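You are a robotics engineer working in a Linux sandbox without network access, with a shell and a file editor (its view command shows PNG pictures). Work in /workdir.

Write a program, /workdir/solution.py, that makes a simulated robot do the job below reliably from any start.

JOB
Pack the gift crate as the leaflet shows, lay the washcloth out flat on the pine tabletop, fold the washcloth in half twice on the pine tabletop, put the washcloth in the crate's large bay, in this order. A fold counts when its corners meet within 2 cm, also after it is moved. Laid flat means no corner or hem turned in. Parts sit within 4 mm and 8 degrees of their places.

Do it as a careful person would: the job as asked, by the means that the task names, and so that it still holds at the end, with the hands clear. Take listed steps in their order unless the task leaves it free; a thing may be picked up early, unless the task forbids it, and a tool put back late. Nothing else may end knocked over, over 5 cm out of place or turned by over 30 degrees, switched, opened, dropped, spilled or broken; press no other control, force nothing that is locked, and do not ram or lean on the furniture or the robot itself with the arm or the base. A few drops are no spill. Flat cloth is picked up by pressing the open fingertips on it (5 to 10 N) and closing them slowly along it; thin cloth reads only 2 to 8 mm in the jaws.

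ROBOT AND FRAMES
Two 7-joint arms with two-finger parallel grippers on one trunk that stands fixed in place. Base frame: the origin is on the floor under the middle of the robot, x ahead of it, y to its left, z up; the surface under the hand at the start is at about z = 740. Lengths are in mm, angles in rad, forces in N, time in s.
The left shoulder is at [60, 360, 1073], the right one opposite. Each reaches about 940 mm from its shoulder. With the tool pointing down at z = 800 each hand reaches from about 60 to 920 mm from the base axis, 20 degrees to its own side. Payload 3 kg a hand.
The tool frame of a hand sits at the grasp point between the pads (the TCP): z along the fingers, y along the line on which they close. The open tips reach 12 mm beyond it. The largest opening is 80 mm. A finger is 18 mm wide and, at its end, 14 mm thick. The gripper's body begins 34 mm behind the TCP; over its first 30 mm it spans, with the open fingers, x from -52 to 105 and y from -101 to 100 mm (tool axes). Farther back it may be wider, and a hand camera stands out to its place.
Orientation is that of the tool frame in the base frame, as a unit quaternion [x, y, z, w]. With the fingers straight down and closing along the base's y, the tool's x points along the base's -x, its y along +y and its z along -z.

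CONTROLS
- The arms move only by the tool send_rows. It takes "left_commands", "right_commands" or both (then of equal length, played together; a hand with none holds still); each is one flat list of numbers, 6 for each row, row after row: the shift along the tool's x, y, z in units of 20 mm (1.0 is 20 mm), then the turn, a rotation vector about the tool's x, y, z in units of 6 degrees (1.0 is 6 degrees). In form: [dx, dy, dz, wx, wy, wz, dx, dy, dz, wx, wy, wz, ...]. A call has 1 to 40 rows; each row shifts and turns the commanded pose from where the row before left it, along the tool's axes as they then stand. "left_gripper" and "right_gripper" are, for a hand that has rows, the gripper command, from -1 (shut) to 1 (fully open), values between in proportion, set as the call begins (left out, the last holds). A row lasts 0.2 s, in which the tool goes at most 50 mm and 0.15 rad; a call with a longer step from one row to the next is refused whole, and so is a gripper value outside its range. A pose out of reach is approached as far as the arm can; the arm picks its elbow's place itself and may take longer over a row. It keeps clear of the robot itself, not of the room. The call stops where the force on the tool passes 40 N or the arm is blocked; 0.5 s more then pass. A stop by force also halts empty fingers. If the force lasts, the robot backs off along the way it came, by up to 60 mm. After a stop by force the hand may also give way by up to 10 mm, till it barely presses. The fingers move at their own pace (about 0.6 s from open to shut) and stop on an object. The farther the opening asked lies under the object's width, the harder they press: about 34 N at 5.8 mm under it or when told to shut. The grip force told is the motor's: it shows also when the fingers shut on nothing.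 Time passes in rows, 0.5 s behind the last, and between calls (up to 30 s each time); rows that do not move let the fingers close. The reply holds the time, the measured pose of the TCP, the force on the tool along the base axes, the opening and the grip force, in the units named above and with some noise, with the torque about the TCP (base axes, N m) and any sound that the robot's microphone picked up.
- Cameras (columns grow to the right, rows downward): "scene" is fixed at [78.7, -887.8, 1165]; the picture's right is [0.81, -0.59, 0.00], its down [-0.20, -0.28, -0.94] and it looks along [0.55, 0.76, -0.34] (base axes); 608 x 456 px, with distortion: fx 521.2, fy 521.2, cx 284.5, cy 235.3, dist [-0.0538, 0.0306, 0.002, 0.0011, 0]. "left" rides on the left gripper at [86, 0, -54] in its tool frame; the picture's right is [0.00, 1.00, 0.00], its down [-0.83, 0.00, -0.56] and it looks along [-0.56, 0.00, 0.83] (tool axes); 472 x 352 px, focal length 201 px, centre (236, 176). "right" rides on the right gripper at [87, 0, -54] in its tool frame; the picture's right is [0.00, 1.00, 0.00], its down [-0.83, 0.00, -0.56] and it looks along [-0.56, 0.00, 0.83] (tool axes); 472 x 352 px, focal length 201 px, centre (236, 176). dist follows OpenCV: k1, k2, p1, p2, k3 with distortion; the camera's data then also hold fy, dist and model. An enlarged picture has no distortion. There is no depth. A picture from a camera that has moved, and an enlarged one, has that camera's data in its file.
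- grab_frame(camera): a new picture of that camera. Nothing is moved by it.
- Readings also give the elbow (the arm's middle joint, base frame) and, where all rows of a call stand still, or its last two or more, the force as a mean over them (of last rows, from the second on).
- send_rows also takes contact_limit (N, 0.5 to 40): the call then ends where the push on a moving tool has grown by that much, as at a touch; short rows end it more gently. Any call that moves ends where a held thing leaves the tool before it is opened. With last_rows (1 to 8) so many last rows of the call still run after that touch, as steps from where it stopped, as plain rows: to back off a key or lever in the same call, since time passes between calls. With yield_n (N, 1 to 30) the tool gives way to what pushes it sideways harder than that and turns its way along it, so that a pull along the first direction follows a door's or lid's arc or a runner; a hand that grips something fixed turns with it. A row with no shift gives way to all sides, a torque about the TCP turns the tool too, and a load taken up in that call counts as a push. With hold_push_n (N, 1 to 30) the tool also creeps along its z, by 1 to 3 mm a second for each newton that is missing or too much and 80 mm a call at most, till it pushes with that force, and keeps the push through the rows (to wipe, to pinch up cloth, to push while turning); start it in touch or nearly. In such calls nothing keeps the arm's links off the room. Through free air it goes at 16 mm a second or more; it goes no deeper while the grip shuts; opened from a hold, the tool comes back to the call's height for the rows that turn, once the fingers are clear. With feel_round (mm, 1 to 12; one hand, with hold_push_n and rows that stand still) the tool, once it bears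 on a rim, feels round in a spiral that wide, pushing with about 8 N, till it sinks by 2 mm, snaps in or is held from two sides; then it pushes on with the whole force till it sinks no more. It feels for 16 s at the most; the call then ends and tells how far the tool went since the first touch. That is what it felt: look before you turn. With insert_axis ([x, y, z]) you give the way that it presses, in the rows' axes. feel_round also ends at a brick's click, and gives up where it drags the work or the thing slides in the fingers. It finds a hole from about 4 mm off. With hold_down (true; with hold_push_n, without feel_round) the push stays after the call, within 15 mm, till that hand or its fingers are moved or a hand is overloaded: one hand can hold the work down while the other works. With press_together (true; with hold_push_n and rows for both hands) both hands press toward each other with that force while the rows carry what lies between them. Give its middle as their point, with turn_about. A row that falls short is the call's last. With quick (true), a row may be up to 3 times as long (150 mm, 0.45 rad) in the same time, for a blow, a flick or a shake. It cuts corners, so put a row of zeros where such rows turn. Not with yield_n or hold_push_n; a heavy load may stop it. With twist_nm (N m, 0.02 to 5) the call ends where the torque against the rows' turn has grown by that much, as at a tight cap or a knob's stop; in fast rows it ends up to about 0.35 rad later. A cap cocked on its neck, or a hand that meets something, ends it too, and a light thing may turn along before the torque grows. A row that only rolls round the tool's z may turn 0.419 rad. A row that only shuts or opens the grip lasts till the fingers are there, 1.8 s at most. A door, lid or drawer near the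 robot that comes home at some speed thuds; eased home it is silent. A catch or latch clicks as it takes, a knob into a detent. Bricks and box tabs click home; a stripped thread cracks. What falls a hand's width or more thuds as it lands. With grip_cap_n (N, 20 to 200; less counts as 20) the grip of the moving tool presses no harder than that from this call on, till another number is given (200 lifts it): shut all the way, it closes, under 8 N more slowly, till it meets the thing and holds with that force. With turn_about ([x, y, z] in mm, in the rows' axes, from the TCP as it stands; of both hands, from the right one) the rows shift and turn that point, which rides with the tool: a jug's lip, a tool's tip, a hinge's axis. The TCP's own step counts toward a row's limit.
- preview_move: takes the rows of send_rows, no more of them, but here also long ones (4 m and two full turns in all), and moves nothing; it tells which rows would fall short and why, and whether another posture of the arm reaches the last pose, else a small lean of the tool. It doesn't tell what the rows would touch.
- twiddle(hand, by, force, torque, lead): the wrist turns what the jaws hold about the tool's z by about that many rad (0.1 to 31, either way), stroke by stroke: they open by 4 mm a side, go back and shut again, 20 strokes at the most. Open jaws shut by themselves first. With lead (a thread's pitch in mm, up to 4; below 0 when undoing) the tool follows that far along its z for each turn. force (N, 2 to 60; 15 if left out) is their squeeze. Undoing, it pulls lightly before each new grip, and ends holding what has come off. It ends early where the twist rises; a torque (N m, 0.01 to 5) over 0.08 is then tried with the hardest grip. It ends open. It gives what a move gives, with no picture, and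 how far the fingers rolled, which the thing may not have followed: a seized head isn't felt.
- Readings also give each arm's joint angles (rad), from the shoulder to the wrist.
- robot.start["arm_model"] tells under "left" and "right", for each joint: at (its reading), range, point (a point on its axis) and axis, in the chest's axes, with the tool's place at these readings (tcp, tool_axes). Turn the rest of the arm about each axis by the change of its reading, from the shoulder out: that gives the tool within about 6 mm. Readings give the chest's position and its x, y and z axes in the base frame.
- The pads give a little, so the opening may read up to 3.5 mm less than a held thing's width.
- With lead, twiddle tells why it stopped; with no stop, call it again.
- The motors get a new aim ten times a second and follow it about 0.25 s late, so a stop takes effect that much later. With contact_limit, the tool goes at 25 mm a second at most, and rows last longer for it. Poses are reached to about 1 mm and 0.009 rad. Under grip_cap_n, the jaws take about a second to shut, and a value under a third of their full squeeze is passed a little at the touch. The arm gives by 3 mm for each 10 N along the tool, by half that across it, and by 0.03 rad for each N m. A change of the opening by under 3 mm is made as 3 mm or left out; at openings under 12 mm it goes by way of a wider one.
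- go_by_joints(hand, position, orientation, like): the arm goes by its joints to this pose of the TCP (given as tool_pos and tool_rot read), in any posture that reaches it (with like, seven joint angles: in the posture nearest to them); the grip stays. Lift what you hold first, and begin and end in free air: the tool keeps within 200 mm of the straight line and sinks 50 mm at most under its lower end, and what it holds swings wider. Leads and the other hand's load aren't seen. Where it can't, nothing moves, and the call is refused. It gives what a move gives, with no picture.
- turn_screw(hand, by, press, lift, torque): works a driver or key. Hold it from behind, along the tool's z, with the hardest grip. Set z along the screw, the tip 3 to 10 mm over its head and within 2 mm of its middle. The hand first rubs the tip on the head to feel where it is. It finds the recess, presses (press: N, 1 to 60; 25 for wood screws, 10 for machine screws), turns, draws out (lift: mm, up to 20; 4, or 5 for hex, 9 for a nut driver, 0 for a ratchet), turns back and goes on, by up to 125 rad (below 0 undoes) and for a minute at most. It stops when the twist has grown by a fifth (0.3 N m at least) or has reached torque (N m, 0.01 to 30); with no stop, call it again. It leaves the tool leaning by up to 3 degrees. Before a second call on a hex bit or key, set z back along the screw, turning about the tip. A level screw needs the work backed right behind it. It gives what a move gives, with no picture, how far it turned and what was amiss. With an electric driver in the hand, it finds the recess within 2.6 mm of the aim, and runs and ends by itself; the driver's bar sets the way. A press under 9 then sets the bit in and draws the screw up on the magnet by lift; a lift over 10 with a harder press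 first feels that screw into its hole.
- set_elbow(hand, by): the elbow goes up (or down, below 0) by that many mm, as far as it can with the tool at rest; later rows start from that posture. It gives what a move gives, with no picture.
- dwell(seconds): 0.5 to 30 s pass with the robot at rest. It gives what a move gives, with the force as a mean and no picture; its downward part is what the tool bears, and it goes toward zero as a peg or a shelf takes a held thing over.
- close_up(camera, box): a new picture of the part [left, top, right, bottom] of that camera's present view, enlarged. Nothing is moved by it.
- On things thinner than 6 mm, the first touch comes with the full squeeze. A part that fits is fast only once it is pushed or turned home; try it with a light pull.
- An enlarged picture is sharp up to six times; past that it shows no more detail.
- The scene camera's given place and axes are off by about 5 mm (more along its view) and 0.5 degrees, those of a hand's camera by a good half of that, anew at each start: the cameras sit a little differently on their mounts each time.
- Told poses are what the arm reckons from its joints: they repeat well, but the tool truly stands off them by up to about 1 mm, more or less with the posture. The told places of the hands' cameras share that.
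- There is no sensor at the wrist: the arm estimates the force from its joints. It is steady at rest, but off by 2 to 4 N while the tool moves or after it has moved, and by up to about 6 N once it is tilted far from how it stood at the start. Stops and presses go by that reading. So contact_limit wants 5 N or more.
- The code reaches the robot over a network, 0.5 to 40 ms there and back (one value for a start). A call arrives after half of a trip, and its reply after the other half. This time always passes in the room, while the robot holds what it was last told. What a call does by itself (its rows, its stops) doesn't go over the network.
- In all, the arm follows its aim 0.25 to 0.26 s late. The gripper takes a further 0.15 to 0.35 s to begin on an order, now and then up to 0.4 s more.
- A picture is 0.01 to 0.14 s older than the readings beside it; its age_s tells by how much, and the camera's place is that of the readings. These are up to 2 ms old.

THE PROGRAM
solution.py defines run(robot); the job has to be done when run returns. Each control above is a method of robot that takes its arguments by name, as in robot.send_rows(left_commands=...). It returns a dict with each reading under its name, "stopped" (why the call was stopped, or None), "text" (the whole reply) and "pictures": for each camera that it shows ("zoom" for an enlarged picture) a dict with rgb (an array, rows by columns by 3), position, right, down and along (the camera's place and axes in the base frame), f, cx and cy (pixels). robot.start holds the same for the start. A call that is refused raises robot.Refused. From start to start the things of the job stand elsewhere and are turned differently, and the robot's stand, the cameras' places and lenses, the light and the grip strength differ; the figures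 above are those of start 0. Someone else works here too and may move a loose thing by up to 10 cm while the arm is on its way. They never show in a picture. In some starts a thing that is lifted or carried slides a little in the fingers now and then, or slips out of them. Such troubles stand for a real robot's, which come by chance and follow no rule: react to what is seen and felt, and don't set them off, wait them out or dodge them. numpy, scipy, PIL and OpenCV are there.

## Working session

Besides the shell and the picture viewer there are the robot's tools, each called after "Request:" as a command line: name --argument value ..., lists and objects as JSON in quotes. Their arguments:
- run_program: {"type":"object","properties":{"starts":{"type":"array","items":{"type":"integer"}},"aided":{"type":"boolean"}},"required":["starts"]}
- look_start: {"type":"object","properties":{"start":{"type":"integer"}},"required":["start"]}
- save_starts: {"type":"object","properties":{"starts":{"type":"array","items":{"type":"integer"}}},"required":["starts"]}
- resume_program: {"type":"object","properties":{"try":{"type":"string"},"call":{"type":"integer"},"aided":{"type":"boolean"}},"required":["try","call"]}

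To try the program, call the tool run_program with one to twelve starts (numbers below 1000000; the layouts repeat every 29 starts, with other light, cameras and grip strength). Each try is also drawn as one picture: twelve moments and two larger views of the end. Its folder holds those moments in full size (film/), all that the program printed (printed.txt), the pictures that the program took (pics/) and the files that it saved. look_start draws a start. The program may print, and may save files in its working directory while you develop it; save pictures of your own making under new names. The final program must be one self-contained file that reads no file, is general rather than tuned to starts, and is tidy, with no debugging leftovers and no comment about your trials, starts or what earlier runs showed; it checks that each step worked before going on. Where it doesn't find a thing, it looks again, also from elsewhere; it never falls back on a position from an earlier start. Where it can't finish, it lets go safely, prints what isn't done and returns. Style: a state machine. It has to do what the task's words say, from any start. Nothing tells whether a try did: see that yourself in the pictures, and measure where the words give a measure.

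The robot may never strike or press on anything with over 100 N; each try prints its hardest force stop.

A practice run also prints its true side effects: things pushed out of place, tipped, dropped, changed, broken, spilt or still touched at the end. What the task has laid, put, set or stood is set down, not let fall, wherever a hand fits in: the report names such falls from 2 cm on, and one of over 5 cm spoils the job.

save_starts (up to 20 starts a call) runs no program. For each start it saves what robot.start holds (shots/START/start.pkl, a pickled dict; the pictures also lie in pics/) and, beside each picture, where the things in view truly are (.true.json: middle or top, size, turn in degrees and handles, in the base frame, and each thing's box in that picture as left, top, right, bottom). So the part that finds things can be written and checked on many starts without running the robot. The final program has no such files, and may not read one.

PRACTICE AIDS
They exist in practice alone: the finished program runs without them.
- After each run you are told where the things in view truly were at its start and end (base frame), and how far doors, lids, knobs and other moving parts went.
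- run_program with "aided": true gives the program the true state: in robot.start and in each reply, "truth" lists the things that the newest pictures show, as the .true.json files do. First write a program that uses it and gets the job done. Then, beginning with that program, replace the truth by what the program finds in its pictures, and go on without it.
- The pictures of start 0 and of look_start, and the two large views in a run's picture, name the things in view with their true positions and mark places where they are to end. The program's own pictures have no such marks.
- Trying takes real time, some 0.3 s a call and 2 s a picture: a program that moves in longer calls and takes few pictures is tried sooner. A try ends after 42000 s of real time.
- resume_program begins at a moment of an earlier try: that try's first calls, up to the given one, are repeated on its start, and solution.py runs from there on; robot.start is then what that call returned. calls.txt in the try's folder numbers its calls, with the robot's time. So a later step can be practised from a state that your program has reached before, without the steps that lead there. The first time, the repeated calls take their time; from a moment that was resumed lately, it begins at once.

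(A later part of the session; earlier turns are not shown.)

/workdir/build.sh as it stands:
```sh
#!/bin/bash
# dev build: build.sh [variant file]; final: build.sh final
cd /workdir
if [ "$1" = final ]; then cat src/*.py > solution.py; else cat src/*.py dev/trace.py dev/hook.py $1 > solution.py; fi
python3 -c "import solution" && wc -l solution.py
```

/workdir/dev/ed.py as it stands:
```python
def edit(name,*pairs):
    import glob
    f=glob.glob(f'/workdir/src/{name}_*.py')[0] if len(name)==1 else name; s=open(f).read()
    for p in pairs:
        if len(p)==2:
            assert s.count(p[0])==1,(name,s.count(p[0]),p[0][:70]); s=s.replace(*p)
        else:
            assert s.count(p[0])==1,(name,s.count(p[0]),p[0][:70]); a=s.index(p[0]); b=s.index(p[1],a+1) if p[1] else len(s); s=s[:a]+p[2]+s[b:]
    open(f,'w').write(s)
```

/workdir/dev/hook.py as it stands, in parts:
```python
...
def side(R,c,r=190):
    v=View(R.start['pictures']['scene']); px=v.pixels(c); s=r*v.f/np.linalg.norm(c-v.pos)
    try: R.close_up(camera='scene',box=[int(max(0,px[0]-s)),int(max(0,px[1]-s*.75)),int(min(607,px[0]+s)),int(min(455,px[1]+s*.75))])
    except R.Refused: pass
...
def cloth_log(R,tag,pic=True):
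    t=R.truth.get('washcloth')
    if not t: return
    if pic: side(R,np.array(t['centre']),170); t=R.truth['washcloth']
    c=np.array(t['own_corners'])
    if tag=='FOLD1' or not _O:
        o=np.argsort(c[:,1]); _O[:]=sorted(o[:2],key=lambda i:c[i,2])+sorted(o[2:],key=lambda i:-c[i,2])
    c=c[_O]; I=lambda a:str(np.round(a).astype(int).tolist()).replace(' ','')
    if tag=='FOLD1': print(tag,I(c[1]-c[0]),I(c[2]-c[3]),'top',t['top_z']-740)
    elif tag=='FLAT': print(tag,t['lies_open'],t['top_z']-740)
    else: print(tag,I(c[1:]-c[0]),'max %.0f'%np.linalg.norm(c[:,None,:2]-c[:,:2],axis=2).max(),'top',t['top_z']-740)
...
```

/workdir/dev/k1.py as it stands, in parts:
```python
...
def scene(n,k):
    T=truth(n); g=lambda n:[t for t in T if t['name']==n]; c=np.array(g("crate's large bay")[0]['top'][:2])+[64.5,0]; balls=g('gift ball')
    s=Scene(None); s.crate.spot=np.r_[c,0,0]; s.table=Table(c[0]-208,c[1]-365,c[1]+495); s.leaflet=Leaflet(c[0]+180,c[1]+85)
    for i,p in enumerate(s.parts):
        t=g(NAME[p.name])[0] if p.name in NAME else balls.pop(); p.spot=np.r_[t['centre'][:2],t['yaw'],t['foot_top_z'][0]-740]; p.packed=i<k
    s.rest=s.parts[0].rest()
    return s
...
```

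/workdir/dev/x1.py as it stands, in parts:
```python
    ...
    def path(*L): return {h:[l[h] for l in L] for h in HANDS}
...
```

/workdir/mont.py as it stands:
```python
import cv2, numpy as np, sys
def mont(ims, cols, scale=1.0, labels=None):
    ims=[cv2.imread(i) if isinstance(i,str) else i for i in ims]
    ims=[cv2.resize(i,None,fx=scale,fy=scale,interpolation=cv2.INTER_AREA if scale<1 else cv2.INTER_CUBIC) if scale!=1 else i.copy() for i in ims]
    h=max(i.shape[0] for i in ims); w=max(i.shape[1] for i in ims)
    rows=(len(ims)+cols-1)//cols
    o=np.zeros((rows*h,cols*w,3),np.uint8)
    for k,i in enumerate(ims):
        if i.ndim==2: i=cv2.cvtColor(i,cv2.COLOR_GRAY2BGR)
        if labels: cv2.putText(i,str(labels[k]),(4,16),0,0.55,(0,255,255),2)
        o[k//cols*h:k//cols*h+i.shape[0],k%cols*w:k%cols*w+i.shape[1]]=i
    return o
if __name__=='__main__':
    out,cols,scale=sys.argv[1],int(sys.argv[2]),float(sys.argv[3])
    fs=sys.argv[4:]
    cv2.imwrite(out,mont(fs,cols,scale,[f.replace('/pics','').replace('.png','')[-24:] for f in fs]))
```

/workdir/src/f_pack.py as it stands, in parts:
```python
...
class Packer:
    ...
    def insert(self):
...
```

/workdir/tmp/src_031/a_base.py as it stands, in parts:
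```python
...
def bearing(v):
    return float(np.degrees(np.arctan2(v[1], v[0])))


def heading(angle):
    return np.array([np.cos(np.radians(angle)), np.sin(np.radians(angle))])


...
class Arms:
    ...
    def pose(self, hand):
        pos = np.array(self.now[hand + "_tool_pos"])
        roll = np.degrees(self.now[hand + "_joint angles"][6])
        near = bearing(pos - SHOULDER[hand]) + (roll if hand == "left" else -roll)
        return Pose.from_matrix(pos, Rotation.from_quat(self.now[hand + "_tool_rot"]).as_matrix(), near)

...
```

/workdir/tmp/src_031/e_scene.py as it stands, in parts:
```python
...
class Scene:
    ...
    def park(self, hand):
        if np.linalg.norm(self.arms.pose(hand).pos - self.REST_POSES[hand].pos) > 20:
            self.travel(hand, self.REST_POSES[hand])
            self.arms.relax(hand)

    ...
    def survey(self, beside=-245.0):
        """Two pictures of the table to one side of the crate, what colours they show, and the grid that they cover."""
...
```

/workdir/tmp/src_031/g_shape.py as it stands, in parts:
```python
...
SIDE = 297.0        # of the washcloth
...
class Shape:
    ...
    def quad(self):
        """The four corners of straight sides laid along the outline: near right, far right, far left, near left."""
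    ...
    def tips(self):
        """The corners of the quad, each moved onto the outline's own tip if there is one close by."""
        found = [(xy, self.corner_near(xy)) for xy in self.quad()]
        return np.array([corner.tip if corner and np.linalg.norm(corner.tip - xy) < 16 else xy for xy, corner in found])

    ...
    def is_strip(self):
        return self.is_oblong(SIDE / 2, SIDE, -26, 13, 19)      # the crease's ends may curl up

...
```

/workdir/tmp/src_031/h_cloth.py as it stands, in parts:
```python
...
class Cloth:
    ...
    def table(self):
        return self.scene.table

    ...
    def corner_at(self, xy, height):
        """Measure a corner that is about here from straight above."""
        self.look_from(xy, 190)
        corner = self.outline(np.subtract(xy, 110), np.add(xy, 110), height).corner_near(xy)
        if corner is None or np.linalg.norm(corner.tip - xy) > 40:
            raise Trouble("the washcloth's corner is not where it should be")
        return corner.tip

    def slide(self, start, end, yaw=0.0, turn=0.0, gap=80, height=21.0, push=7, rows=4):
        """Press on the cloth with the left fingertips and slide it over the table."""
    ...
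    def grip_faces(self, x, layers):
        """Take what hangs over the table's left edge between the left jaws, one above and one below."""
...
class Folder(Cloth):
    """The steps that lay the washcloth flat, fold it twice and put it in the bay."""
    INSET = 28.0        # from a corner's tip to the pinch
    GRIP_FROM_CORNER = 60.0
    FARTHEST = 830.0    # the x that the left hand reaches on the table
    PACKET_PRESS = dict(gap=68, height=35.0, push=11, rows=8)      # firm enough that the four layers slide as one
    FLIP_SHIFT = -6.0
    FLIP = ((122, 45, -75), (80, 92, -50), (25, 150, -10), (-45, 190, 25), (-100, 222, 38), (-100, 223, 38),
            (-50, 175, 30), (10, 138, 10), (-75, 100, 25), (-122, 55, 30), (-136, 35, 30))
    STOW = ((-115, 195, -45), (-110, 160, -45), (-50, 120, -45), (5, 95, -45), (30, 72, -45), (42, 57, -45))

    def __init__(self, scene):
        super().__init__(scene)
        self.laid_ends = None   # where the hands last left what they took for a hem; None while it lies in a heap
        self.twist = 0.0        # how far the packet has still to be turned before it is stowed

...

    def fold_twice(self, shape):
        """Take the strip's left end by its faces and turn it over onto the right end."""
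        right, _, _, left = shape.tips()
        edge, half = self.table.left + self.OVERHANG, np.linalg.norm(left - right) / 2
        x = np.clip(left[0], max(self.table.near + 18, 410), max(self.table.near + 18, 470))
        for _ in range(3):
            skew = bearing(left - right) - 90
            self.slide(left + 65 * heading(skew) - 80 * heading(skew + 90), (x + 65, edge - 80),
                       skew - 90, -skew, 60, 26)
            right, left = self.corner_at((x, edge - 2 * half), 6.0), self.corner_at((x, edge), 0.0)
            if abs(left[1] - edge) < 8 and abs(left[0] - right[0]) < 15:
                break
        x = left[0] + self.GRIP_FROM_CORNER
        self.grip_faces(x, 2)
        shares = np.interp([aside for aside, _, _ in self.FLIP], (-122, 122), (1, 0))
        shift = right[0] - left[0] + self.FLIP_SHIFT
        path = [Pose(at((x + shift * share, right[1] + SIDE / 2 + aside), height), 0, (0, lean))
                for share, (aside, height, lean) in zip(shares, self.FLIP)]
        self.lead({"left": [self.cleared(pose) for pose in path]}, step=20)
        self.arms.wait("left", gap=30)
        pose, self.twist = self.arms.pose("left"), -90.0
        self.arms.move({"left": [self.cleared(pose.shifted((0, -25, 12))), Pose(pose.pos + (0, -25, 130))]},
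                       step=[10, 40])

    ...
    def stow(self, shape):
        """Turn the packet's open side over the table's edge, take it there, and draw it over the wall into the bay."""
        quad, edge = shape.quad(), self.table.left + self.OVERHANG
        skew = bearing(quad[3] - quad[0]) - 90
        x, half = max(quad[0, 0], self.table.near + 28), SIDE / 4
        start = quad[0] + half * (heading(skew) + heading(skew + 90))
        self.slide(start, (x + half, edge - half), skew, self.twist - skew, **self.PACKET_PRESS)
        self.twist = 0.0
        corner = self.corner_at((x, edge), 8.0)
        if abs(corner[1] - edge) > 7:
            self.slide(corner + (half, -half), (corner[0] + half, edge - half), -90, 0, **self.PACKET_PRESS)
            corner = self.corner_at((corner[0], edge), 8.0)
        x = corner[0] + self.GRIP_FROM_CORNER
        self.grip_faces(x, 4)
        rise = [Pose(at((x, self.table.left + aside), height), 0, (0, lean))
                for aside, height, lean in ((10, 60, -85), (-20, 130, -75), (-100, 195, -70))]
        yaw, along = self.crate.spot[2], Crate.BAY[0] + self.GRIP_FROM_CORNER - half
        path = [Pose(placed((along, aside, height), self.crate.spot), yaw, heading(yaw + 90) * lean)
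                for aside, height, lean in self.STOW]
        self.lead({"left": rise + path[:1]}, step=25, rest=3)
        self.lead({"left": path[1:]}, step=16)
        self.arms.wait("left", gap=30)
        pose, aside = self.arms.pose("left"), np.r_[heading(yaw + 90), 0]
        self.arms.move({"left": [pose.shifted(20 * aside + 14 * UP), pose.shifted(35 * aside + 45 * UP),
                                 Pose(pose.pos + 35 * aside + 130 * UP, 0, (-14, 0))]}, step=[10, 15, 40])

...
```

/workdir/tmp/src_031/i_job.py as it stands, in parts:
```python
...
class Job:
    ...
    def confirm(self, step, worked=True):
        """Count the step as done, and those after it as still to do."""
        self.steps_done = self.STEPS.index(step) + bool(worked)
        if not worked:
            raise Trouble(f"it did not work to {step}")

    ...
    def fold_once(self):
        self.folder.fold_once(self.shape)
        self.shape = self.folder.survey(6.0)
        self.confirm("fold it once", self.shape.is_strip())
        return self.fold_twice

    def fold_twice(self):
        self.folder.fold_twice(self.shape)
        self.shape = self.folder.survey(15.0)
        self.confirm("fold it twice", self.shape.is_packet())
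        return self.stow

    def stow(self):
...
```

```bash
cd /workdir && python3 - <<'E'
import sys; sys.path.insert(0,'dev')
from ed import edit
edit('h',
("    FLIP_SHIFT = -6.0\n","    FLIP_SHIFT = 6.0\n"),
("    def fold_twice(self, shape):","        self.grip_faces(x, 2)",
'''    def turn_strip(self, shape):
        """Turn the strip end for end, with its hems to the far side."""
        skew = bearing(np.subtract(*shape.quad()[[3, 0]])) - 90
        self.slide(shape.middle, (max(self.table.near + 140, 490), self.table.left - 160), -170, 180 - skew,
                   **self.STRIP_PRESS)

    def fold_twice(self, shape):
        """Take the strip's left end by its faces and turn it over onto the right end."""
        _, right, left, _ = shape.tips()
        edge, half = self.table.left + self.OVERHANG, np.linalg.norm(left - right) / 2
        x = max(self.table.near + 160, 545)
        for _ in range(3):
            skew = bearing(left - right) - 90
            self.slide(left - 65 * heading(skew) - 80 * heading(skew + 90), (x - 65, edge - 80),
                       skew - 90, -skew, 60, 26)
            right, left = self.corner_at((x, edge - 2 * half), 6.0), self.corner_at((x, edge), 0.0)
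            if abs(left[1] - edge) < 8 and abs(left[0] - right[0]) < 15:
                break
        x = left[0] - self.GRIP_FROM_CORNER
'''),
("    PACKET_PRESS = dict(","    STRIP_PRESS = dict(gap=68, height=26.0, push=9, rows=6)\n    PACKET_PRESS = dict("),
('self.arms.pose("left"), -90.0','self.arms.pose("left"), 90.0'),
("        skew = bearing(quad[3] - quad[0]) - 90\n","        self.grip_faces(x, 4)",
'''        skew = bearing(quad[2] - quad[1]) - 90
        x, half = max(self.table.near + 165, 545), SIDE / 4
        start = quad[1] + half * (heading(skew + 90) - heading(skew))
        self.slide(start, (x - half, edge - half), skew - 90, self.twist - skew, **self.PACKET_PRESS)
        self.twist = 0.0
        corner = self.corner_at((x, edge), 8.0)
        if abs(corner[1] - edge) > 7:
            self.slide(corner - half, (corner[0] - half, edge - half), 0, 0, **self.PACKET_PRESS)
            corner = self.corner_at((corner[0], edge), 8.0)
        x = corner[0] - self.GRIP_FROM_CORNER
'''),
("Crate.BAY[0] + self.GRIP_FROM_CORNER - half","Crate.BAY[0] + half - self.GRIP_FROM_CORNER"))
edit('i',
('''        self.confirm("fold it once", self.shape.is_strip())
        return self.fold_twice
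''','''        self.confirm("fold it once", self.shape.is_strip())
        return self.turn_strip

    def turn_strip(self):
        self.folder.turn_strip(self.shape)
        self.shape = self.folder.survey(6.0)
        self.confirm("fold it once", self.shape.is_strip())
        return self.fold_twice
'''))
edit('dev/hook.py',
("    if tag=='FOLD1' or not _O:","    if tag=='FOLD1' or not _O:   # second FOLD1 = after the turn"))
E
cat > dev/v7.py <<'E'
def cloth_only(J):
    def skip():
        for p in J.scene.parts: p.packed=True
        J.confirm("pack the crate"); J.scene.park("right"); return J.spread
    skip.__name__='skip'; J.find_parts=skip
def time_limit(J,t):
    f=J.free_hands
    def free_hands(): return J.give_up if J.arms.now['time']>t else f()
    J.free_hands=free_hands
def variant(J,n):
    cloth_only(J); time_limit(J,330)
E
cat dev/util.py | head -30; python3 dev/dry.py 0 15 7 17 2>&1 | cut -c1-400
```

```text
import sys,glob,pickle,os
sys.path[:0]=['/workdir','/workdir/dev']
import numpy as np, cv2
from mont import mont
np.set_printoptions(precision=2,suppress=True,linewidth=170)
def src(): return ''.join(open(f).read() for f in sorted(glob.glob('/workdir/src/*.py')))
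def lp(f):
    p=pickle.load(open(f,'rb')); p['rgb']=cv2.imdecode(p['rgb'],1); return p
def rundir(n):
    n,_,s=str(n).partition('.')
    return sorted(glob.glob('/workdir/runs/%03d_*'%int(n)+('t'+s if s else '')))[0]
def overlay(v,lines,size=440,pad=8,gain=True):
    px=np.vstack([v.pixels(l).reshape(-1,2) for l in lines if len(l)]); lo=np.maximum(px.min(0)-pad,-5); hi=np.minimum(px.max(0)+pad,[477,357]); k=size/max(hi-lo)
    im=cv2.warpAffine(v.rgb[...,::-1],np.array([[k,0,-lo[0]*k],[0,k,-lo[1]*k]]),tuple(np.int32((hi-lo)*k)),flags=cv2.INTER_CUBIC)
    if gain: im=np.uint8(np.clip(im*(230/max(np.percentile(im,99),1)),0,255))
    for l,c in zip(lines,((0,255,0),(255,0,255),(255,255,0),(0,0,255))):
        for a in (v.pixels(l.mean(1))-lo)*k: cv2.circle(im,tuple(np.int32(a*16)),18,c,-1,cv2.LINE_AA,4)
    return im
0 [648.5 -10. ] The job is done.
   t373 cpu11 l[400 104 760] l[0 0] -9 | l[506 -32 796] l[  0 -44] -12
15 [797.5 140. ] The job is done.
   t454 cpu17 
7 [698.5  90. ] The job is done.
   t374 cpu16 l[448 205 761] l[0 0] -11
17 [748.5  90. ] The job is done.
   t369 cpu12 
```

```bash
cd /workdir && ./build.sh dev/v7.py
```

```text
2394 solution.py
```

Request:
run_program --starts '[274,275,276,277,278,279,280,281,282,283,284,285]' --aided true

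```text
start 274: the program ran to its end; ended at 255 s after 130 calls; force stops 0; side effects: none; picture: runs/032_start274/film.png
truly, at the start (base frame, mm): crate divider middle [709.0, -217.0, 771.0], turned 1.0 degrees; bubble bath bottle middle [548.0, -234.0, 782.0], turned 6.0 degrees; lip balm middle [466.0, -395.0, 769.0], turned -38.0 degrees; guest soap middle [538.0, -307.0, 760.0], turned -90.0 degrees; gift ball middle [523.0, -393.0, 765.0], turned -84.0 degrees; gift ball middle [758.0, -309.0, 765.0], turned 123.0 degrees; gift ball middle [475.0, -242.0, 765.0], turned -166.0 degrees; washcloth middle [716.0, 263.0, 760.0], its own corners [[741.0, 346.0, 743.0], [657.0, 281.0, 744.0], [731.0, 89.0, 743.0], [823.0, 279.0, 743.0]], 36% lying open; pine tabletop top [748.0, -10.0, 740.0], turned -90.0 degrees; crate's large bay top [592.0, -75.0, 745.0], turned -90.0 degrees; divider rest middle [709.0, -217.0, 749.0], turned -89.0 degrees; pine gift crate middle [656.0, -75.0, 760.0], turned -90.0 degrees; leaflet middle [932.0, -200.0, 873.0], turned -90.0 degrees
truly, at the end (base frame, mm): crate divider middle [709.0, -217.0, 771.0], turned 1.0 degrees; bubble bath bottle middle [548.0, -234.0, 782.0], turned 6.0 degrees; lip balm middle [466.0, -395.0, 769.0], turned -38.0 degrees; guest soap middle [538.0, -307.0, 760.0], turned -90.0 degrees; gift ball middle [523.0, -393.0, 765.0], turned -84.0 degrees; gift ball middle [758.0, -309.0, 765.0], turned 123.0 degrees; gift ball middle [475.0, -242.0, 765.0], turned -166.0 degrees; washcloth middle [594.0, -80.0, 758.0], its own corners [[662.0, -11.0, 754.0], [666.0, -9.0, 760.0], [658.0, -9.0, 766.0], [659.0, -12.0, 749.0]], 28% lying open; pine tabletop top [748.0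, -10.0, 740.0], turned -90.0 degrees; crate's large bay top [592.0, -75.0, 745.0], turned -90.0 degrees
truly, parts that move: light switch rocker turns from -7 (shut) to 7 (open) degrees: 7 at the start, 7 to 7 on the way, 7 at the end
cene', 'box': [181, 169, 346, 293]}
BAY [[3,1,5],[7,3,11],[-1,3,17]] max 8 top 37.0
  #129 t253.1 L[12] [449.5,380.6,1059.8] y0.0 l[-13.9,-0.3] F[2.1,-1.0,-1.5] g79.9 
  #130 t254.6 L[0] [449.5,380.2,1060.0] y0.0 l[-13.9,-0.6] F[1.5,2.3,-1.7] g79.9 hand=left position=[449.5,380.6,1059.8] like=[-0.495,-0.319,0.45,2.403,0.0,1.299,-0.026] orientation=[0.0,0.993,-0.003,-0.121]
The job is done.
CPU 9

start 275: the program ran to its end; ended at 264 s after 135 calls; force stops 0; side effects: none; picture: runs/032_start275/film.png
truly, at the start (base frame, mm): crate divider middle [693.0, -186.0, 771.0], turned 0.0 degrees; bubble bath bottle middle [715.0, -275.0, 782.0], turned 66.0 degrees; lip balm middle [571.0, -158.0, 769.0], turned 84.0 degrees; guest soap middle [849.0, -341.0, 760.0], turned 101.0 degrees; gift ball middle [638.0, -289.0, 765.0], turned -86.0 degrees; gift ball middle [827.0, -250.0, 765.0], turned 129.0 degrees; gift ball middle [559.0, -256.0, 765.0], turned -77.0 degrees; washcloth middle [726.0, 301.0, 759.0], its own corners [[738.0, 394.0, 743.0], [663.0, 314.0, 743.0], [757.0, 129.0, 743.0], [836.0, 338.0, 744.0]], 38% lying open; pine tabletop top [798.0, 40.0, 740.0], turned -90.0 degrees; crate's large bay top [642.0, -25.0, 745.0], turned -90.0 degrees; divider rest middle [693.0, -186.0, 749.0], turned -90.0 degrees; pine gift crate middle [706.0, -25.0, 760.0], turned -90.0 degrees
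truly, at the end (base frame, mm): crate divider middle [693.0, -187.0, 771.0], turned 0.0 degrees; bubble bath bottle middle [715.0, -275.0, 782.0], turned 66.0 degrees; lip balm middle [571.0, -158.0, 769.0], turned 84.0 degrees; guest soap middle [849.0, -341.0, 760.0], turned 101.0 degrees; gift ball middle [638.0, -289.0, 765.0], turned -86.0 degrees; gift ball middle [827.0, -250.0, 765.0], turned 129.0 degrees; gift ball middle [559.0, -256.0, 765.0], turned -77.0 degrees; washcloth middle [651.0, -29.0, 760.0], its own corners [[720.0, 30.0, 755.0], [727.0, 14.0, 759.0], [717.0, 41.0, 758.0], [717.0, 30.0, 749.0]], 27% lying open; pine tabletop top [798.0, 40.0, 740.0], turned -90.0 degrees; crate's large bay top [641.0, -25.0, 745.0], turned -90.0 degrees
truly, parts that move: light switch rocker turns from -7 (shut) to 7 (open) degrees: 7 at the start, 7 to 7 on the way, 7 at the end
, 132, 330, 230]}
  crate [705.1 -27.3   0.2   0. ] 0.31
  #133 close_up {'camera': 'left', 'box': [85, 0, 449, 196]}
INBAY 0.25 [152. 154. 151. 147.] [ 2. 21. 13.  3.] True
  #134 close_up {'camera': 'scene', 'box': [197, 182, 341, 290]}
BAY [[3,0,6],[10,-16,10],[0,11,9]] max 29 top 45.0
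  #135 t263.7 L[11] [450.5,379.0,1060.2] y-0.1 l[-14.1,-0.1] F[0.7,-0.1,-0.6] g79.6 
The job is done.
CPU 10

start 276: the program ran to its end; ended at 276 s after 142 calls; force stops 0; side effects: none; picture: runs/032_start276/film.png
truly, at the start (base frame, mm): crate divider middle [701.0, -72.0, 771.0], turned -6.0 degrees; bubble bath bottle middle [739.0, -204.0, 782.0], turned 50.0 degrees; lip balm middle [652.0, -136.0, 769.0], turned -178.0 degrees; guest soap middle [831.0, -220.0, 760.0], turned 45.0 degrees; gift ball middle [540.0, -236.0, 765.0], turned -83.0 degrees; gift ball middle [660.0, -221.0, 765.0], turned -6.0 degrees; gift ball middle [823.0, -139.0, 765.0], turned -85.0 degrees; washcloth middle [687.0, 403.0, 759.0], its own corners [[701.0, 491.0, 743.0], [626.0, 417.0, 743.0], [715.0, 227.0, 743.0], [791.0, 433.0, 744.0]], 37% lying open; pine tabletop top [798.0, 140.0, 740.0], turned -90.0 degrees; crate's large bay top [642.0, 75.0, 745.0], turned -90.0 degrees; divider rest middle [701.0, -72.0, 749.0], turned -96.0 degrees; pine gift crate middle [706.0, 75.0, 760.0], turned -90.0 degrees
truly, at the end (base frame, mm): crate divider middle [701.0, -72.0, 771.0], turned -6.0 degrees; bubble bath bottle middle [739.0, -204.0, 782.0], turned 50.0 degrees; lip balm middle [652.0, -136.0, 769.0], turned -178.0 degrees; guest soap middle [831.0, -220.0, 760.0], turned 45.0 degrees; gift ball middle [540.0, -236.0, 765.0], turned -83.0 degrees; gift ball middle [660.0, -221.0, 765.0], turned -6.0 degrees; gift ball middle [823.0, -139.0, 765.0], turned -85.0 degrees; washcloth middle [639.0, 71.0, 758.0], its own corners [[706.0, 137.0, 755.0], [712.0, 141.0, 760.0], [704.0, 142.0, 766.0], [706.0, 137.0, 749.0]],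 27% lying open; pine tabletop top [798.0, 140.0, 740.0], turned -90.0 degrees; crate's large bay top [642.0, 75.0, 745.0], turned -90.0 degrees
truly, parts that move: light switch rocker turns from -7 (shut) to 7 (open) degrees: 7 at the start, 7 to 7 on the way, 7 at the end
ox': [158, 153, 313, 248]}
  crate [703.4  74.9  -0.    0. ] 0.3
  #140 close_up {'camera': 'left', 'box': [84, 0, 386, 212]}
INBAY 0.25 [150. 150. 151. 146.] [3. 1. 4. 3.] True
  #141 close_up {'camera': 'scene', 'box': [177, 213, 323, 322]}
BAY [[0,0,6],[6,4,11],[-2,5,17]] max 8 top 40.0
  #142 t275.6 L[9] [451.3,380.0,1060.4] y-0.3 l[-14.1,0.2] F[-0.3,-0.2,-2.5] g80.0 
The job is done.
CPU 11

start 277: the program ran to its end; ended at 399 s after 198 calls; force stops 0; side effects: none; picture: runs/032_start277/film.png
truly, at the start (base frame, mm): crate divider middle [623.0, -224.0, 771.0], turned 1.0 degrees; bubble bath bottle middle [657.0, -387.0, 782.0], turned -54.0 degrees; lip balm middle [713.0, -326.0, 769.0], turned -30.0 degrees; guest soap middle [631.0, -312.0, 760.0], turned -115.0 degrees; gift ball middle [450.0, -241.0, 765.0], turned 12.0 degrees; gift ball middle [543.0, -363.0, 765.0], turned 12.0 degrees; gift ball middle [462.0, -327.0, 765.0], turned 21.0 degrees; washcloth middle [574.0, 223.0, 759.0], its own corners [[586.0, 319.0, 743.0], [512.0, 236.0, 743.0], [606.0, 49.0, 743.0], [682.0, 254.0, 746.0]], 37% lying open; pine tabletop top [698.0, -10.0, 740.0], turned -90.0 degrees; crate's large bay top [542.0, -75.0, 745.0], turned -90.0 degrees; divider rest middle [623.0, -224.0, 749.0], turned -89.0 degrees; pine gift crate middle [606.0, -75.0, 760.0], turned -90.0 degrees; leaflet middle [882.0, -200.0, 873.0], turned -90.0 degrees; light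 switch rocker middle [984.0, -380.0, 1193.0], turned to 7.0 degrees (shut -7.0, open 7.0)
truly, at the end (base frame, mm): crate divider middle [623.0, -224.0, 771.0], turned 1.0 degrees; bubble bath bottle middle [657.0, -387.0, 782.0], turned -54.0 degrees; lip balm middle [713.0, -326.0, 769.0], turned -30.0 degrees; guest soap middle [631.0, -312.0, 760.0], turned -115.0 degrees; gift ball middle [450.0, -241.0, 765.0], turned 12.0 degrees; gift ball middle [543.0, -363.0, 765.0], turned 12.0 degrees; gift ball middle [462.0, -327.0, 765.0], turned 21.0 degrees; washcloth middle [546.0, -84.0, 759.0], its own corners [[614.0, -15.0, 767.0], [613.0, -16.0, 749.0], [612.0, -15.0, 755.0], [616.0, -14.0, 761.0]], 25% lying open; pine tabletop top [698.0, -10.0, 740.0], turned -90.0 degrees; crate's large bay top [541.0, -75.0, 745.0], turned -90.0 degrees
truly, parts that move: light switch rocker turns from -7 (shut) to 7 (open) degrees: 7 at the start, 7 to 7 on the way, 7 at the end
'box': [154, 152, 312, 248]}
  crate [604.3 -75.   -0.1   0. ] 0.3
  #196 close_up {'camera': 'left', 'box': [77, 0, 388, 212]}
INBAY 0.24 [148. 148. 140. 148.] [4. 2. 2. 2.] True
  #197 close_up {'camera': 'scene', 'box': [177, 238, 295, 326]}
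BAY [[-1,1,6],[3,2,12],[1,1,18]] max 4 top 41.0
  #198 t399.3 L[11] [449.5,380.3,1058.9] y0.1 l[-13.9,0.1] F[-1.1,0.4,1.4] g79.4 
The job is done.
CPU 12

start 278: the program ran to its end; ended at 258 s after 134 calls; force stops 0; side effects: none; picture: runs/032_start278/film.png
truly, at the start (base frame, mm): crate divider middle [648.0, -135.0, 771.0], turned 0.0 degrees; bubble bath bottle middle [492.0, -120.0, 782.0], turned 166.0 degrees; lip balm middle [469.0, -240.0, 769.0], turned -8.0 degrees; guest soap middle [775.0, -225.0, 760.0], turned -158.0 degrees; gift ball middle [534.0, -292.0, 765.0], turned -165.0 degrees; gift ball middle [688.0, -262.0, 765.0], turned 90.0 degrees; gift ball middle [579.0, -207.0, 765.0], turned -136.0 degrees; washcloth middle [667.0, 382.0, 758.0], its own corners [[654.0, 479.0, 743.0], [603.0, 389.0, 743.0], [716.0, 218.0, 743.0], [765.0, 442.0, 745.0]], 37% lying open; pine tabletop top [748.0, 90.0, 740.0], turned -90.0 degrees; crate's large bay top [591.0, 25.0, 745.0], turned -90.0 degrees; divider rest middle [648.0, -135.0, 749.0], turned -90.0 degrees; pine gift crate middle [656.0, 25.0, 760.0], turned -90.0 degrees; leaflet middle [932.0, -100.0, 873.0], turned -90.0 degrees
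truly, at the end (base frame, mm): crate divider middle [648.0, -135.0, 771.0], turned 0.0 degrees; bubble bath bottle middle [492.0, -120.0, 782.0], turned 166.0 degrees; lip balm middle [469.0, -240.0, 769.0], turned -8.0 degrees; guest soap middle [775.0, -225.0, 760.0], turned -158.0 degrees; gift ball middle [534.0, -292.0, 765.0], turned -165.0 degrees; gift ball middle [688.0, -262.0, 765.0], turned 90.0 degrees; gift ball middle [579.0, -207.0, 765.0], turned -136.0 degrees; washcloth middle [591.0, 20.0, 758.0], its own corners [[660.0, 85.0, 754.0], [667.0, 88.0, 760.0], [659.0, 89.0, 766.0], [661.0, 83.0, 749.0]], 27% lying open; pine tabletop top [748.0, 90.0, 740.0], turned -90.0 degrees; crate's large bay top [591.0, 25.0, 745.0], turned -90.0 degrees
truly, parts that move: light switch rocker turns from -7 (shut) to 7 (open) degrees: 7 at the start, 7 to 7 on the way, 7 at the end
': [159, 150, 315, 246]}
  crate [655.8  25.7   0.3   0. ] 0.3
  #132 close_up {'camera': 'left', 'box': [86, 0, 391, 210]}
INBAY 0.25 [151. 149. 151. 145.] [4. 2. 5. 2.] True
  #133 close_up {'camera': 'scene', 'box': [114, 223, 296, 359]}
BAY [[-1,2,5],[6,5,11],[-2,6,17]] max 8 top 38.0
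  #134 t258.3 L[10] [449.7,379.0,1059.8] y0.1 l[-14.0,-0.2] F[-0.6,-0.7,-1.4] g79.8 
The job is done.
CPU 10

start 279: the program ran to its end; ended at 367 s after 183 calls; force stops 0; side effects: none; picture: runs/032_start279/film.png
truly, at the start (base frame, mm): crate divider middle [550.0, -232.0, 771.0], turned 3.0 degrees; bubble bath bottle middle [542.0, -388.0, 782.0], turned -124.0 degrees; lip balm middle [548.0, -289.0, 769.0], turned 47.0 degrees; guest soap middle [627.0, -349.0, 760.0], turned -175.0 degrees; gift ball middle [405.0, -381.0, 765.0], turned 165.0 degrees; gift ball middle [648.0, -421.0, 765.0], turned 108.0 degrees; gift ball middle [402.0, -274.0, 765.0], turned -46.0 degrees; washcloth middle [590.0, 251.0, 759.0], its own corners [[563.0, 346.0, 743.0], [525.0, 239.0, 743.0], [695.0, 108.0, 743.0], [679.0, 326.0, 744.0]], 39% lying open; pine tabletop top [648.0, -10.0, 740.0], turned -90.0 degrees; crate's large bay top [492.0, -75.0, 745.0], turned -90.0 degrees; divider rest middle [550.0, -232.0, 749.0], turned -87.0 degrees; pine gift crate middle [556.0, -75.0, 760.0], turned -90.0 degrees; leaflet middle [832.0, -200.0, 873.0], turned -90.0 degrees
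truly, at the end (base frame, mm): crate divider middle [550.0, -232.0, 771.0], turned 3.0 degrees; bubble bath bottle middle [542.0, -388.0, 782.0], turned -124.0 degrees; lip balm middle [548.0, -289.0, 769.0], turned 47.0 degrees; guest soap middle [627.0, -349.0, 760.0], turned -175.0 degrees; gift ball middle [405.0, -381.0, 765.0], turned 165.0 degrees; gift ball middle [648.0, -421.0, 765.0], turned 108.0 degrees; gift ball middle [402.0, -274.0, 765.0], turned -46.0 degrees; washcloth middle [689.0, 284.0, 748.0], its own corners [[676.0, 374.0, 743.0], [611.0, 427.0, 743.0], [523.0, 209.0, 743.0], [754.0, 105.0, 743.0]], 68% lying open; pine tabletop top [648.0, -10.0, 740.0], turned -90.0 degrees; crate's large bay top [492.0, -75.0, 745.0], turned -90.0 degrees
truly, parts that move: light switch rocker turns from -7 (shut) to 7 (open) degrees: 7 at the start, 7 to 7 on the way, 7 at the end
 
  #181 t364.6 L[2] [562.6,221.1,1087.0] y0.0 l[-14.1,0.0] F[0.5,0.7,-0.5] g59.9 R[2] [419.1,-559.5,1068.8] y20.1 l[0.5,0.6] F[-0.2,0.7,0.6] g59.9 
  #182 t365.3 R[1] [420.6,-560.2,1039.7] y20.2 l[0.1,0.0] F[0.6,1.0,0.7] g59.9 
  #183 t367.0 L[5] [449.8,380.6,1059.9] y-0.0 l[-14.1,-0.1] F[0.5,0.2,0.8] g59.9 
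Not done: lay the washcloth flat, fold it once, fold it twice, put it in the bay
CPU 11

start 280: the program ran to its end; ended at 390 s after 182 calls; force stops 1, the hardest at 93 N; side effects: none; picture: runs/032_start280/film.png
truly, at the start (base frame, mm): crate divider middle [555.0, -279.0, 771.0], turned 2.0 degrees; bubble bath bottle middle [670.0, -378.0, 782.0], turned -34.0 degrees; lip balm middle [590.0, -462.0, 769.0], turned -118.0 degrees; guest soap middle [591.0, -394.0, 760.0], turned -118.0 degrees; gift ball middle [406.0, -326.0, 765.0], turned -111.0 degrees; gift ball middle [513.0, -360.0, 765.0], turned -90.0 degrees; gift ball middle [427.0, -423.0, 765.0], turned 38.0 degrees; washcloth middle [569.0, 198.0, 759.0], its own corners [[593.0, 291.0, 743.0], [508.0, 222.0, 743.0], [576.0, 22.0, 743.0], [677.0, 213.0, 743.0]], 37% lying open; pine tabletop top [648.0, -60.0, 740.0], turned -90.0 degrees; crate's large bay top [492.0, -125.0, 745.0], turned -90.0 degrees; divider rest middle [555.0, -279.0, 749.0], turned -88.0 degrees; pine gift crate middle [556.0, -125.0, 760.0], turned -90.0 degrees; leaflet middle [832.0, -250.0, 873.0], turned -90.0 degrees
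truly, at the end (base frame, mm): crate divider middle [555.0, -279.0, 771.0], turned 2.0 degrees; bubble bath bottle middle [670.0, -378.0, 782.0], turned -34.0 degrees; lip balm middle [590.0, -462.0, 769.0], turned -118.0 degrees; guest soap middle [591.0, -394.0, 760.0], turned -118.0 degrees; gift ball middle [406.0, -326.0, 765.0], turned -111.0 degrees; gift ball middle [513.0, -360.0, 765.0], turned -90.0 degrees; gift ball middle [427.0, -423.0, 765.0], turned 38.0 degrees; washcloth middle [504.0, 104.0, 753.0], its own corners [[497.0, 8.0, 743.0], [368.0, -14.0, 743.0], [564.0, 123.0, 743.0], [610.0, 167.0, 743.0]], 39% lying open; pine tabletop top [648.0, -60.0, 740.0], turned -90.0 degrees; crate's large bay top [492.0, -125.0, 745.0], turned -90.0 degrees; divider rest middle [555.0, -279.0, 749.0], turned -88.0 degrees
.4] g60.1  TXT stops so far: 1,the hardest at 93 N
  #182 t389.5 L[0] [451.0,380.1,1060.3] y0.2 l[-13.6,0.1] F[-0.9,2.1,0.0] g60.1 hand=left position=[451.0,380.0,1060.6] like=[-0.4229999999999999,0.454,0.45,2.388,0.0,1.349,0.223] orientation=[-0.001,0.993,0.001,-0.121] TXT stops so far: 1,the hardest at 93 N
Not done: lay the washcloth flat, fold it once, fold it twice, put it in the bay
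CPU 11

start 281: the program ran to its end; ended at 257 s after 131 calls; force stops 0; side effects: none; picture: runs/032_start281/film.png
truly, at the start (base frame, mm): crate divider middle [663.0, -287.0, 771.0], turned -6.0 degrees; bubble bath bottle middle [560.0, -464.0, 782.0], turned -176.0 degrees; lip balm middle [799.0, -423.0, 769.0], turned -144.0 degrees; guest soap middle [756.0, -442.0, 760.0], turned 94.0 degrees; gift ball middle [496.0, -437.0, 765.0], turned -81.0 degrees; gift ball middle [693.0, -361.0, 765.0], turned 157.0 degrees; gift ball middle [592.0, -367.0, 765.0], turned -123.0 degrees; washcloth middle [627.0, 188.0, 759.0], its own corners [[599.0, 282.0, 743.0], [563.0, 175.0, 743.0], [728.0, 41.0, 743.0], [714.0, 265.0, 744.0]], 38% lying open; pine tabletop top [748.0, -60.0, 740.0], turned -90.0 degrees; crate's large bay top [592.0, -125.0, 745.0], turned -90.0 degrees; pine gift crate middle [656.0, -125.0, 760.0], turned -90.0 degrees
truly, at the end (base frame, mm): crate divider middle [663.0, -287.0, 771.0], turned -6.0 degrees; bubble bath bottle middle [560.0, -464.0, 782.0], turned -176.0 degrees; lip balm middle [799.0, -423.0, 769.0], turned -144.0 degrees; guest soap middle [756.0, -442.0, 760.0], turned 94.0 degrees; gift ball middle [496.0, -437.0, 765.0], turned -81.0 degrees; gift ball middle [693.0, -361.0, 765.0], turned 157.0 degrees; gift ball middle [592.0, -367.0, 765.0], turned -123.0 degrees; washcloth middle [594.0, -129.0, 758.0], its own corners [[666.0, -64.0, 754.0], [667.0, -60.0, 760.0], [659.0, -58.0, 766.0], [663.0, -65.0, 749.0]], 28% lying open; pine tabletop top [748.0, -60.0, 740.0], turned -90.0 degrees; crate's large bay top [592.0, -125.0, 745.0], turned -90.0 degrees
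truly, parts that move: light switch rocker turns from -7 (shut) to 7 (open) degrees: 7 at the start, 7 to 7 on the way, 7 at the end
'scene', 'box': [172, 171, 351, 306]}
BAY [[3,1,5],[4,5,11],[-4,7,17]] max 9 top 38.0
  #130 t255.7 L[12] [449.8,380.5,1059.2] y-0.0 l[-13.8,-0.3] F[0.5,2.0,-0.2] g79.8 
  #131 t257.2 L[0] [449.6,380.5,1059.4] y0.0 l[-13.9,-0.3] F[0.0,0.5,1.1] g79.8 hand=left position=[449.8,380.5,1059.2] like=[-0.487,-0.321,0.45,2.403,0.0,1.297,-0.005] orientation=[0.0,0.993,-0.003,-0.12]
The job is done.
CPU 9

start 282: the program ran to its end; ended at 306 s after 157 calls; force stops 0; side effects: none; picture: runs/032_start282/film.png
truly, at the start (base frame, mm): crate divider middle [698.0, -173.0, 771.0], turned 3.0 degrees; bubble bath bottle middle [743.0, -251.0, 782.0], turned 89.0 degrees; lip balm middle [683.0, -350.0, 769.0], turned 87.0 degrees; guest soap middle [750.0, -326.0, 760.0], turned -20.0 degrees; gift ball middle [586.0, -357.0, 765.0], turned 97.0 degrees; gift ball middle [542.0, -185.0, 765.0], turned -24.0 degrees; gift ball middle [643.0, -276.0, 765.0], turned 36.0 degrees; washcloth middle [645.0, 293.0, 761.0], its own corners [[677.0, 384.0, 743.0], [592.0, 316.0, 743.0], [641.0, 119.0, 747.0], [760.0, 308.0, 744.0]], 33% lying open; pine tabletop top [798.0, 40.0, 740.0], turned -90.0 degrees; crate's large bay top [642.0, -25.0, 745.0], turned -90.0 degrees; divider rest middle [698.0, -173.0, 749.0], turned -87.0 degrees; pine gift crate middle [706.0, -25.0, 760.0], turned -90.0 degrees
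truly, at the end (base frame, mm): crate divider middle [698.0, -171.0, 771.0], turned 3.0 degrees; bubble bath bottle middle [743.0, -251.0, 782.0], turned 89.0 degrees; lip balm middle [683.0, -350.0, 769.0], turned 87.0 degrees; guest soap middle [750.0, -326.0, 760.0], turned -20.0 degrees; gift ball middle [586.0, -357.0, 765.0], turned 97.0 degrees; gift ball middle [542.0, -185.0, 765.0], turned -24.0 degrees; gift ball middle [643.0, -276.0, 765.0], turned 36.0 degrees; washcloth middle [640.0, -31.0, 758.0], its own corners [[710.0, 34.0, 754.0], [718.0, 35.0, 760.0], [708.0, 37.0, 766.0], [709.0, 33.0, 749.0]], 27% lying open; pine tabletop top [798.0, 40.0, 740.0], turned -90.0 degrees; crate's large bay top [642.0, -25.0, 745.0], turned -90.0 degrees
truly, parts that move: light switch rocker turns from -7 (shut) to 7 (open) degrees: 7 at the start, 7 to 7 on the way, 7 at the end
x': [169, 132, 332, 232]}
  crate [705.8 -25.8   0.3   0. ] 0.34
  #155 close_up {'camera': 'left', 'box': [81, 0, 452, 197]}
INBAY 0.25 [148. 149. 154. 146.] [4. 1. 6. 3.] True
  #156 close_up {'camera': 'scene', 'box': [155, 232, 310, 348]}
BAY [[1,1,5],[9,2,11],[-1,4,17]] max 10 top 36.0
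  #157 t306.1 L[11] [450.3,379.2,1058.5] y0.0 l[-14.0,-0.3] F[1.4,1.7,-1.2] g79.9 
The job is done.
CPU 12

start 283: the program ran to its end; ended at 257 s after 131 calls; force stops 0; side effects: none; picture: runs/032_start283/film.png
truly, at the start (base frame, mm): crate divider middle [609.0, -232.0, 771.0], turned 0.0 degrees; bubble bath bottle middle [554.0, -366.0, 782.0], turned -140.0 degrees; lip balm middle [573.0, -306.0, 769.0], turned 53.0 degrees; guest soap middle [718.0, -371.0, 760.0], turned -65.0 degrees; gift ball middle [463.0, -392.0, 765.0], turned -94.0 degrees; gift ball middle [443.0, -217.0, 765.0], turned 6.0 degrees; gift ball middle [479.0, -301.0, 765.0], turned -114.0 degrees; washcloth middle [630.0, 261.0, 760.0], its own corners [[678.0, 351.0, 743.0], [576.0, 286.0, 743.0], [648.0, 91.0, 743.0], [744.0, 261.0, 743.0]], 36% lying open; pine tabletop top [698.0, -10.0, 740.0], turned -90.0 degrees; crate's large bay top [542.0, -75.0, 745.0], turned -90.0 degrees; divider rest middle [609.0, -232.0, 749.0], turned -90.0 degrees; pine gift crate middle [606.0, -75.0, 760.0], turned -90.0 degrees; leaflet middle [882.0, -200.0, 873.0], turned -90.0 degrees
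truly, at the end (base frame, mm): crate divider middle [609.0, -232.0, 771.0], turned 0.0 degrees; bubble bath bottle middle [554.0, -366.0, 782.0], turned -140.0 degrees; lip balm middle [573.0, -306.0, 769.0], turned 53.0 degrees; guest soap middle [718.0, -371.0, 760.0], turned -65.0 degrees; gift ball middle [463.0, -392.0, 765.0], turned -94.0 degrees; gift ball middle [443.0, -217.0, 765.0], turned 6.0 degrees; gift ball middle [479.0, -301.0, 765.0], turned -114.0 degrees; washcloth middle [542.0, -79.0, 758.0], its own corners [[613.0, -14.0, 754.0], [615.0, -8.0, 760.0], [605.0, -8.0, 766.0], [611.0, -15.0, 749.0]], 27% lying open; pine tabletop top [698.0, -10.0, 740.0], turned -90.0 degrees; crate's large bay top [542.0, -75.0, 745.0], turned -90.0 degrees
truly, parts that move: light switch rocker turns from -7 (shut) to 7 (open) degrees: 7 at the start, 7 to 7 on the way, 7 at the end
ene', 'box': [148, 216, 324, 349]}
BAY [[2,1,5],[4,7,11],[-6,7,17]] max 10 top 39.0
  #130 t254.9 L[11] [449.9,378.0,1059.7] y0.1 l[-13.9,0.2] F[-1.2,0.6,1.0] g79.8 
  #131 t257.1 L[0] [449.8,378.0,1059.7] y0.1 l[-13.9,0.2] F[-1.0,0.1,1.1] g79.8 hand=left position=[449.9,378.0,1059.7] like=[-0.487,-0.318,0.45,2.403,0.0,1.299,-0.019] orientation=[-0.001,0.993,0.002,-0.121]
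The job is done.
CPU 10

start 284: the program ran to its end; ended at 274 s after 144 calls; force stops 0; side effects: none; picture: runs/032_start284/film.png
truly, at the start (base frame, mm): crate divider middle [644.0, -129.0, 771.0], turned 10.0 degrees; bubble bath bottle middle [773.0, -299.0, 782.0], turned -147.0 degrees; lip balm middle [771.0, -243.0, 769.0], turned -123.0 degrees; guest soap middle [671.0, -297.0, 760.0], turned -154.0 degrees; gift ball middle [548.0, -236.0, 765.0], turned -75.0 degrees; gift ball middle [698.0, -227.0, 765.0], turned -77.0 degrees; gift ball middle [497.0, -138.0, 765.0], turned 46.0 degrees; washcloth middle [678.0, 342.0, 760.0], its own corners [[706.0, 434.0, 743.0], [620.0, 367.0, 743.0], [685.0, 169.0, 743.0], [788.0, 355.0, 744.0]], 34% lying open; pine tabletop top [748.0, 90.0, 740.0], turned -90.0 degrees; crate's large bay top [592.0, 25.0, 745.0], turned -90.0 degrees; divider rest middle [644.0, -129.0, 749.0], turned -80.0 degrees; pine gift crate middle [656.0, 25.0, 760.0], turned -90.0 degrees
truly, at the end (base frame, mm): crate divider middle [644.0, -129.0, 771.0], turned 10.0 degrees; bubble bath bottle middle [773.0, -299.0, 782.0], turned -147.0 degrees; lip balm middle [771.0, -243.0, 769.0], turned -123.0 degrees; guest soap middle [671.0, -297.0, 760.0], turned -154.0 degrees; gift ball middle [548.0, -236.0, 765.0], turned -75.0 degrees; gift ball middle [698.0, -227.0, 765.0], turned -77.0 degrees; gift ball middle [497.0, -138.0, 765.0], turned 46.0 degrees; washcloth middle [590.0, 19.0, 759.0], its own corners [[651.0, 95.0, 754.0], [664.0, 88.0, 759.0], [654.0, 87.0, 766.0], [652.0, 92.0, 749.0]], 27% lying open; pine tabletop top [748.0, 90.0, 740.0], turned -90.0 degrees; crate's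 large bay top [591.0, 25.0, 745.0], turned -90.0 degrees
truly, parts that move: light switch rocker turns from -7 (shut) to 7 (open) degrees: 7 at the start, 7 to 7 on the way, 7 at the end
 [158, 151, 312, 246]}
  crate [656.   26.7   0.1   0. ] 0.33
  #142 close_up {'camera': 'left', 'box': [83, 0, 388, 211]}
INBAY 0.25 [149. 150. 153. 146.] [5. 3. 9. 5.] True
  #143 close_up {'camera': 'scene', 'box': [186, 158, 360, 289]}
BAY [[-1,3,5],[12,-4,10],[2,-5,17]] max 15 top 42.0
  #144 t273.8 L[10] [451.9,380.3,1060.3] y-0.0 l[-14.3,0.0] F[-1.0,1.4,0.5] g80.0 
The job is done.
CPU 11

start 285: the program ran to its end; ended at 252 s after 130 calls; force stops 0; side effects: none; picture: runs/032_start285/film.png
truly, at the start (base frame, mm): crate divider middle [720.0, -229.0, 771.0], turned -5.0 degrees; bubble bath bottle middle [694.0, -306.0, 782.0], turned -41.0 degrees; lip balm middle [762.0, -344.0, 769.0], turned 35.0 degrees; guest soap middle [545.0, -245.0, 760.0], turned 24.0 degrees; gift ball middle [510.0, -401.0, 765.0], turned -90.0 degrees; gift ball middle [616.0, -321.0, 765.0], turned -159.0 degrees; gift ball middle [532.0, -318.0, 765.0], turned -135.0 degrees; washcloth middle [662.0, 244.0, 759.0], its own corners [[683.0, 337.0, 744.0], [599.0, 265.0, 743.0], [686.0, 71.0, 743.0], [771.0, 261.0, 743.0]], 37% lying open; pine tabletop top [748.0, -10.0, 740.0], turned -90.0 degrees; crate's large bay top [592.0, -75.0, 745.0], turned -90.0 degrees; divider rest middle [720.0, -229.0, 749.0], turned -95.0 degrees; pine gift crate middle [656.0, -75.0, 760.0], turned -90.0 degrees
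truly, at the end (base frame, mm): crate divider middle [720.0, -229.0, 771.0], turned -5.0 degrees; bubble bath bottle middle [694.0, -306.0, 782.0], turned -41.0 degrees; lip balm middle [762.0, -344.0, 769.0], turned 35.0 degrees; guest soap middle [545.0, -245.0, 760.0], turned 24.0 degrees; gift ball middle [510.0, -401.0, 765.0], turned -90.0 degrees; gift ball middle [616.0, -321.0, 765.0], turned -159.0 degrees; gift ball middle [532.0, -318.0, 765.0], turned -135.0 degrees; washcloth middle [593.0, -81.0, 758.0], its own corners [[662.0, -15.0, 754.0], [666.0, -14.0, 760.0], [660.0, -12.0, 766.0], [661.0, -15.0, 749.0]], 27% lying open; pine tabletop top [748.0, -10.0, 740.0], turned -90.0 degrees; crate's large bay top [592.0, -75.0, 745.0], turned -90.0 degrees
truly, parts that move: light switch rocker turns from -7 (shut) to 7 (open) degrees: 7 at the start, 7 to 7 on the way, 7 at the end
ne', 'box': [122, 213, 303, 348]}
BAY [[1,0,5],[5,1,11],[-1,3,17]] max 6 top 37.0
  #129 t249.6 L[12] [451.4,378.8,1059.8] y-0.2 l[-14.4,0.0] F[-0.1,-1.5,-0.3] g79.6 
  #130 t251.7 L[0] [451.4,378.7,1059.5] y-0.2 l[-14.4,0.0] F[-3.8,-2.3,-1.3] g79.6 hand=left position=[451.4,378.8,1059.8] like=[-0.488,-0.311,0.45,2.393,0.0,1.307,-0.023] orientation=[0.002,0.992,0.0,-0.125]
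The job is done.
CPU 9
```

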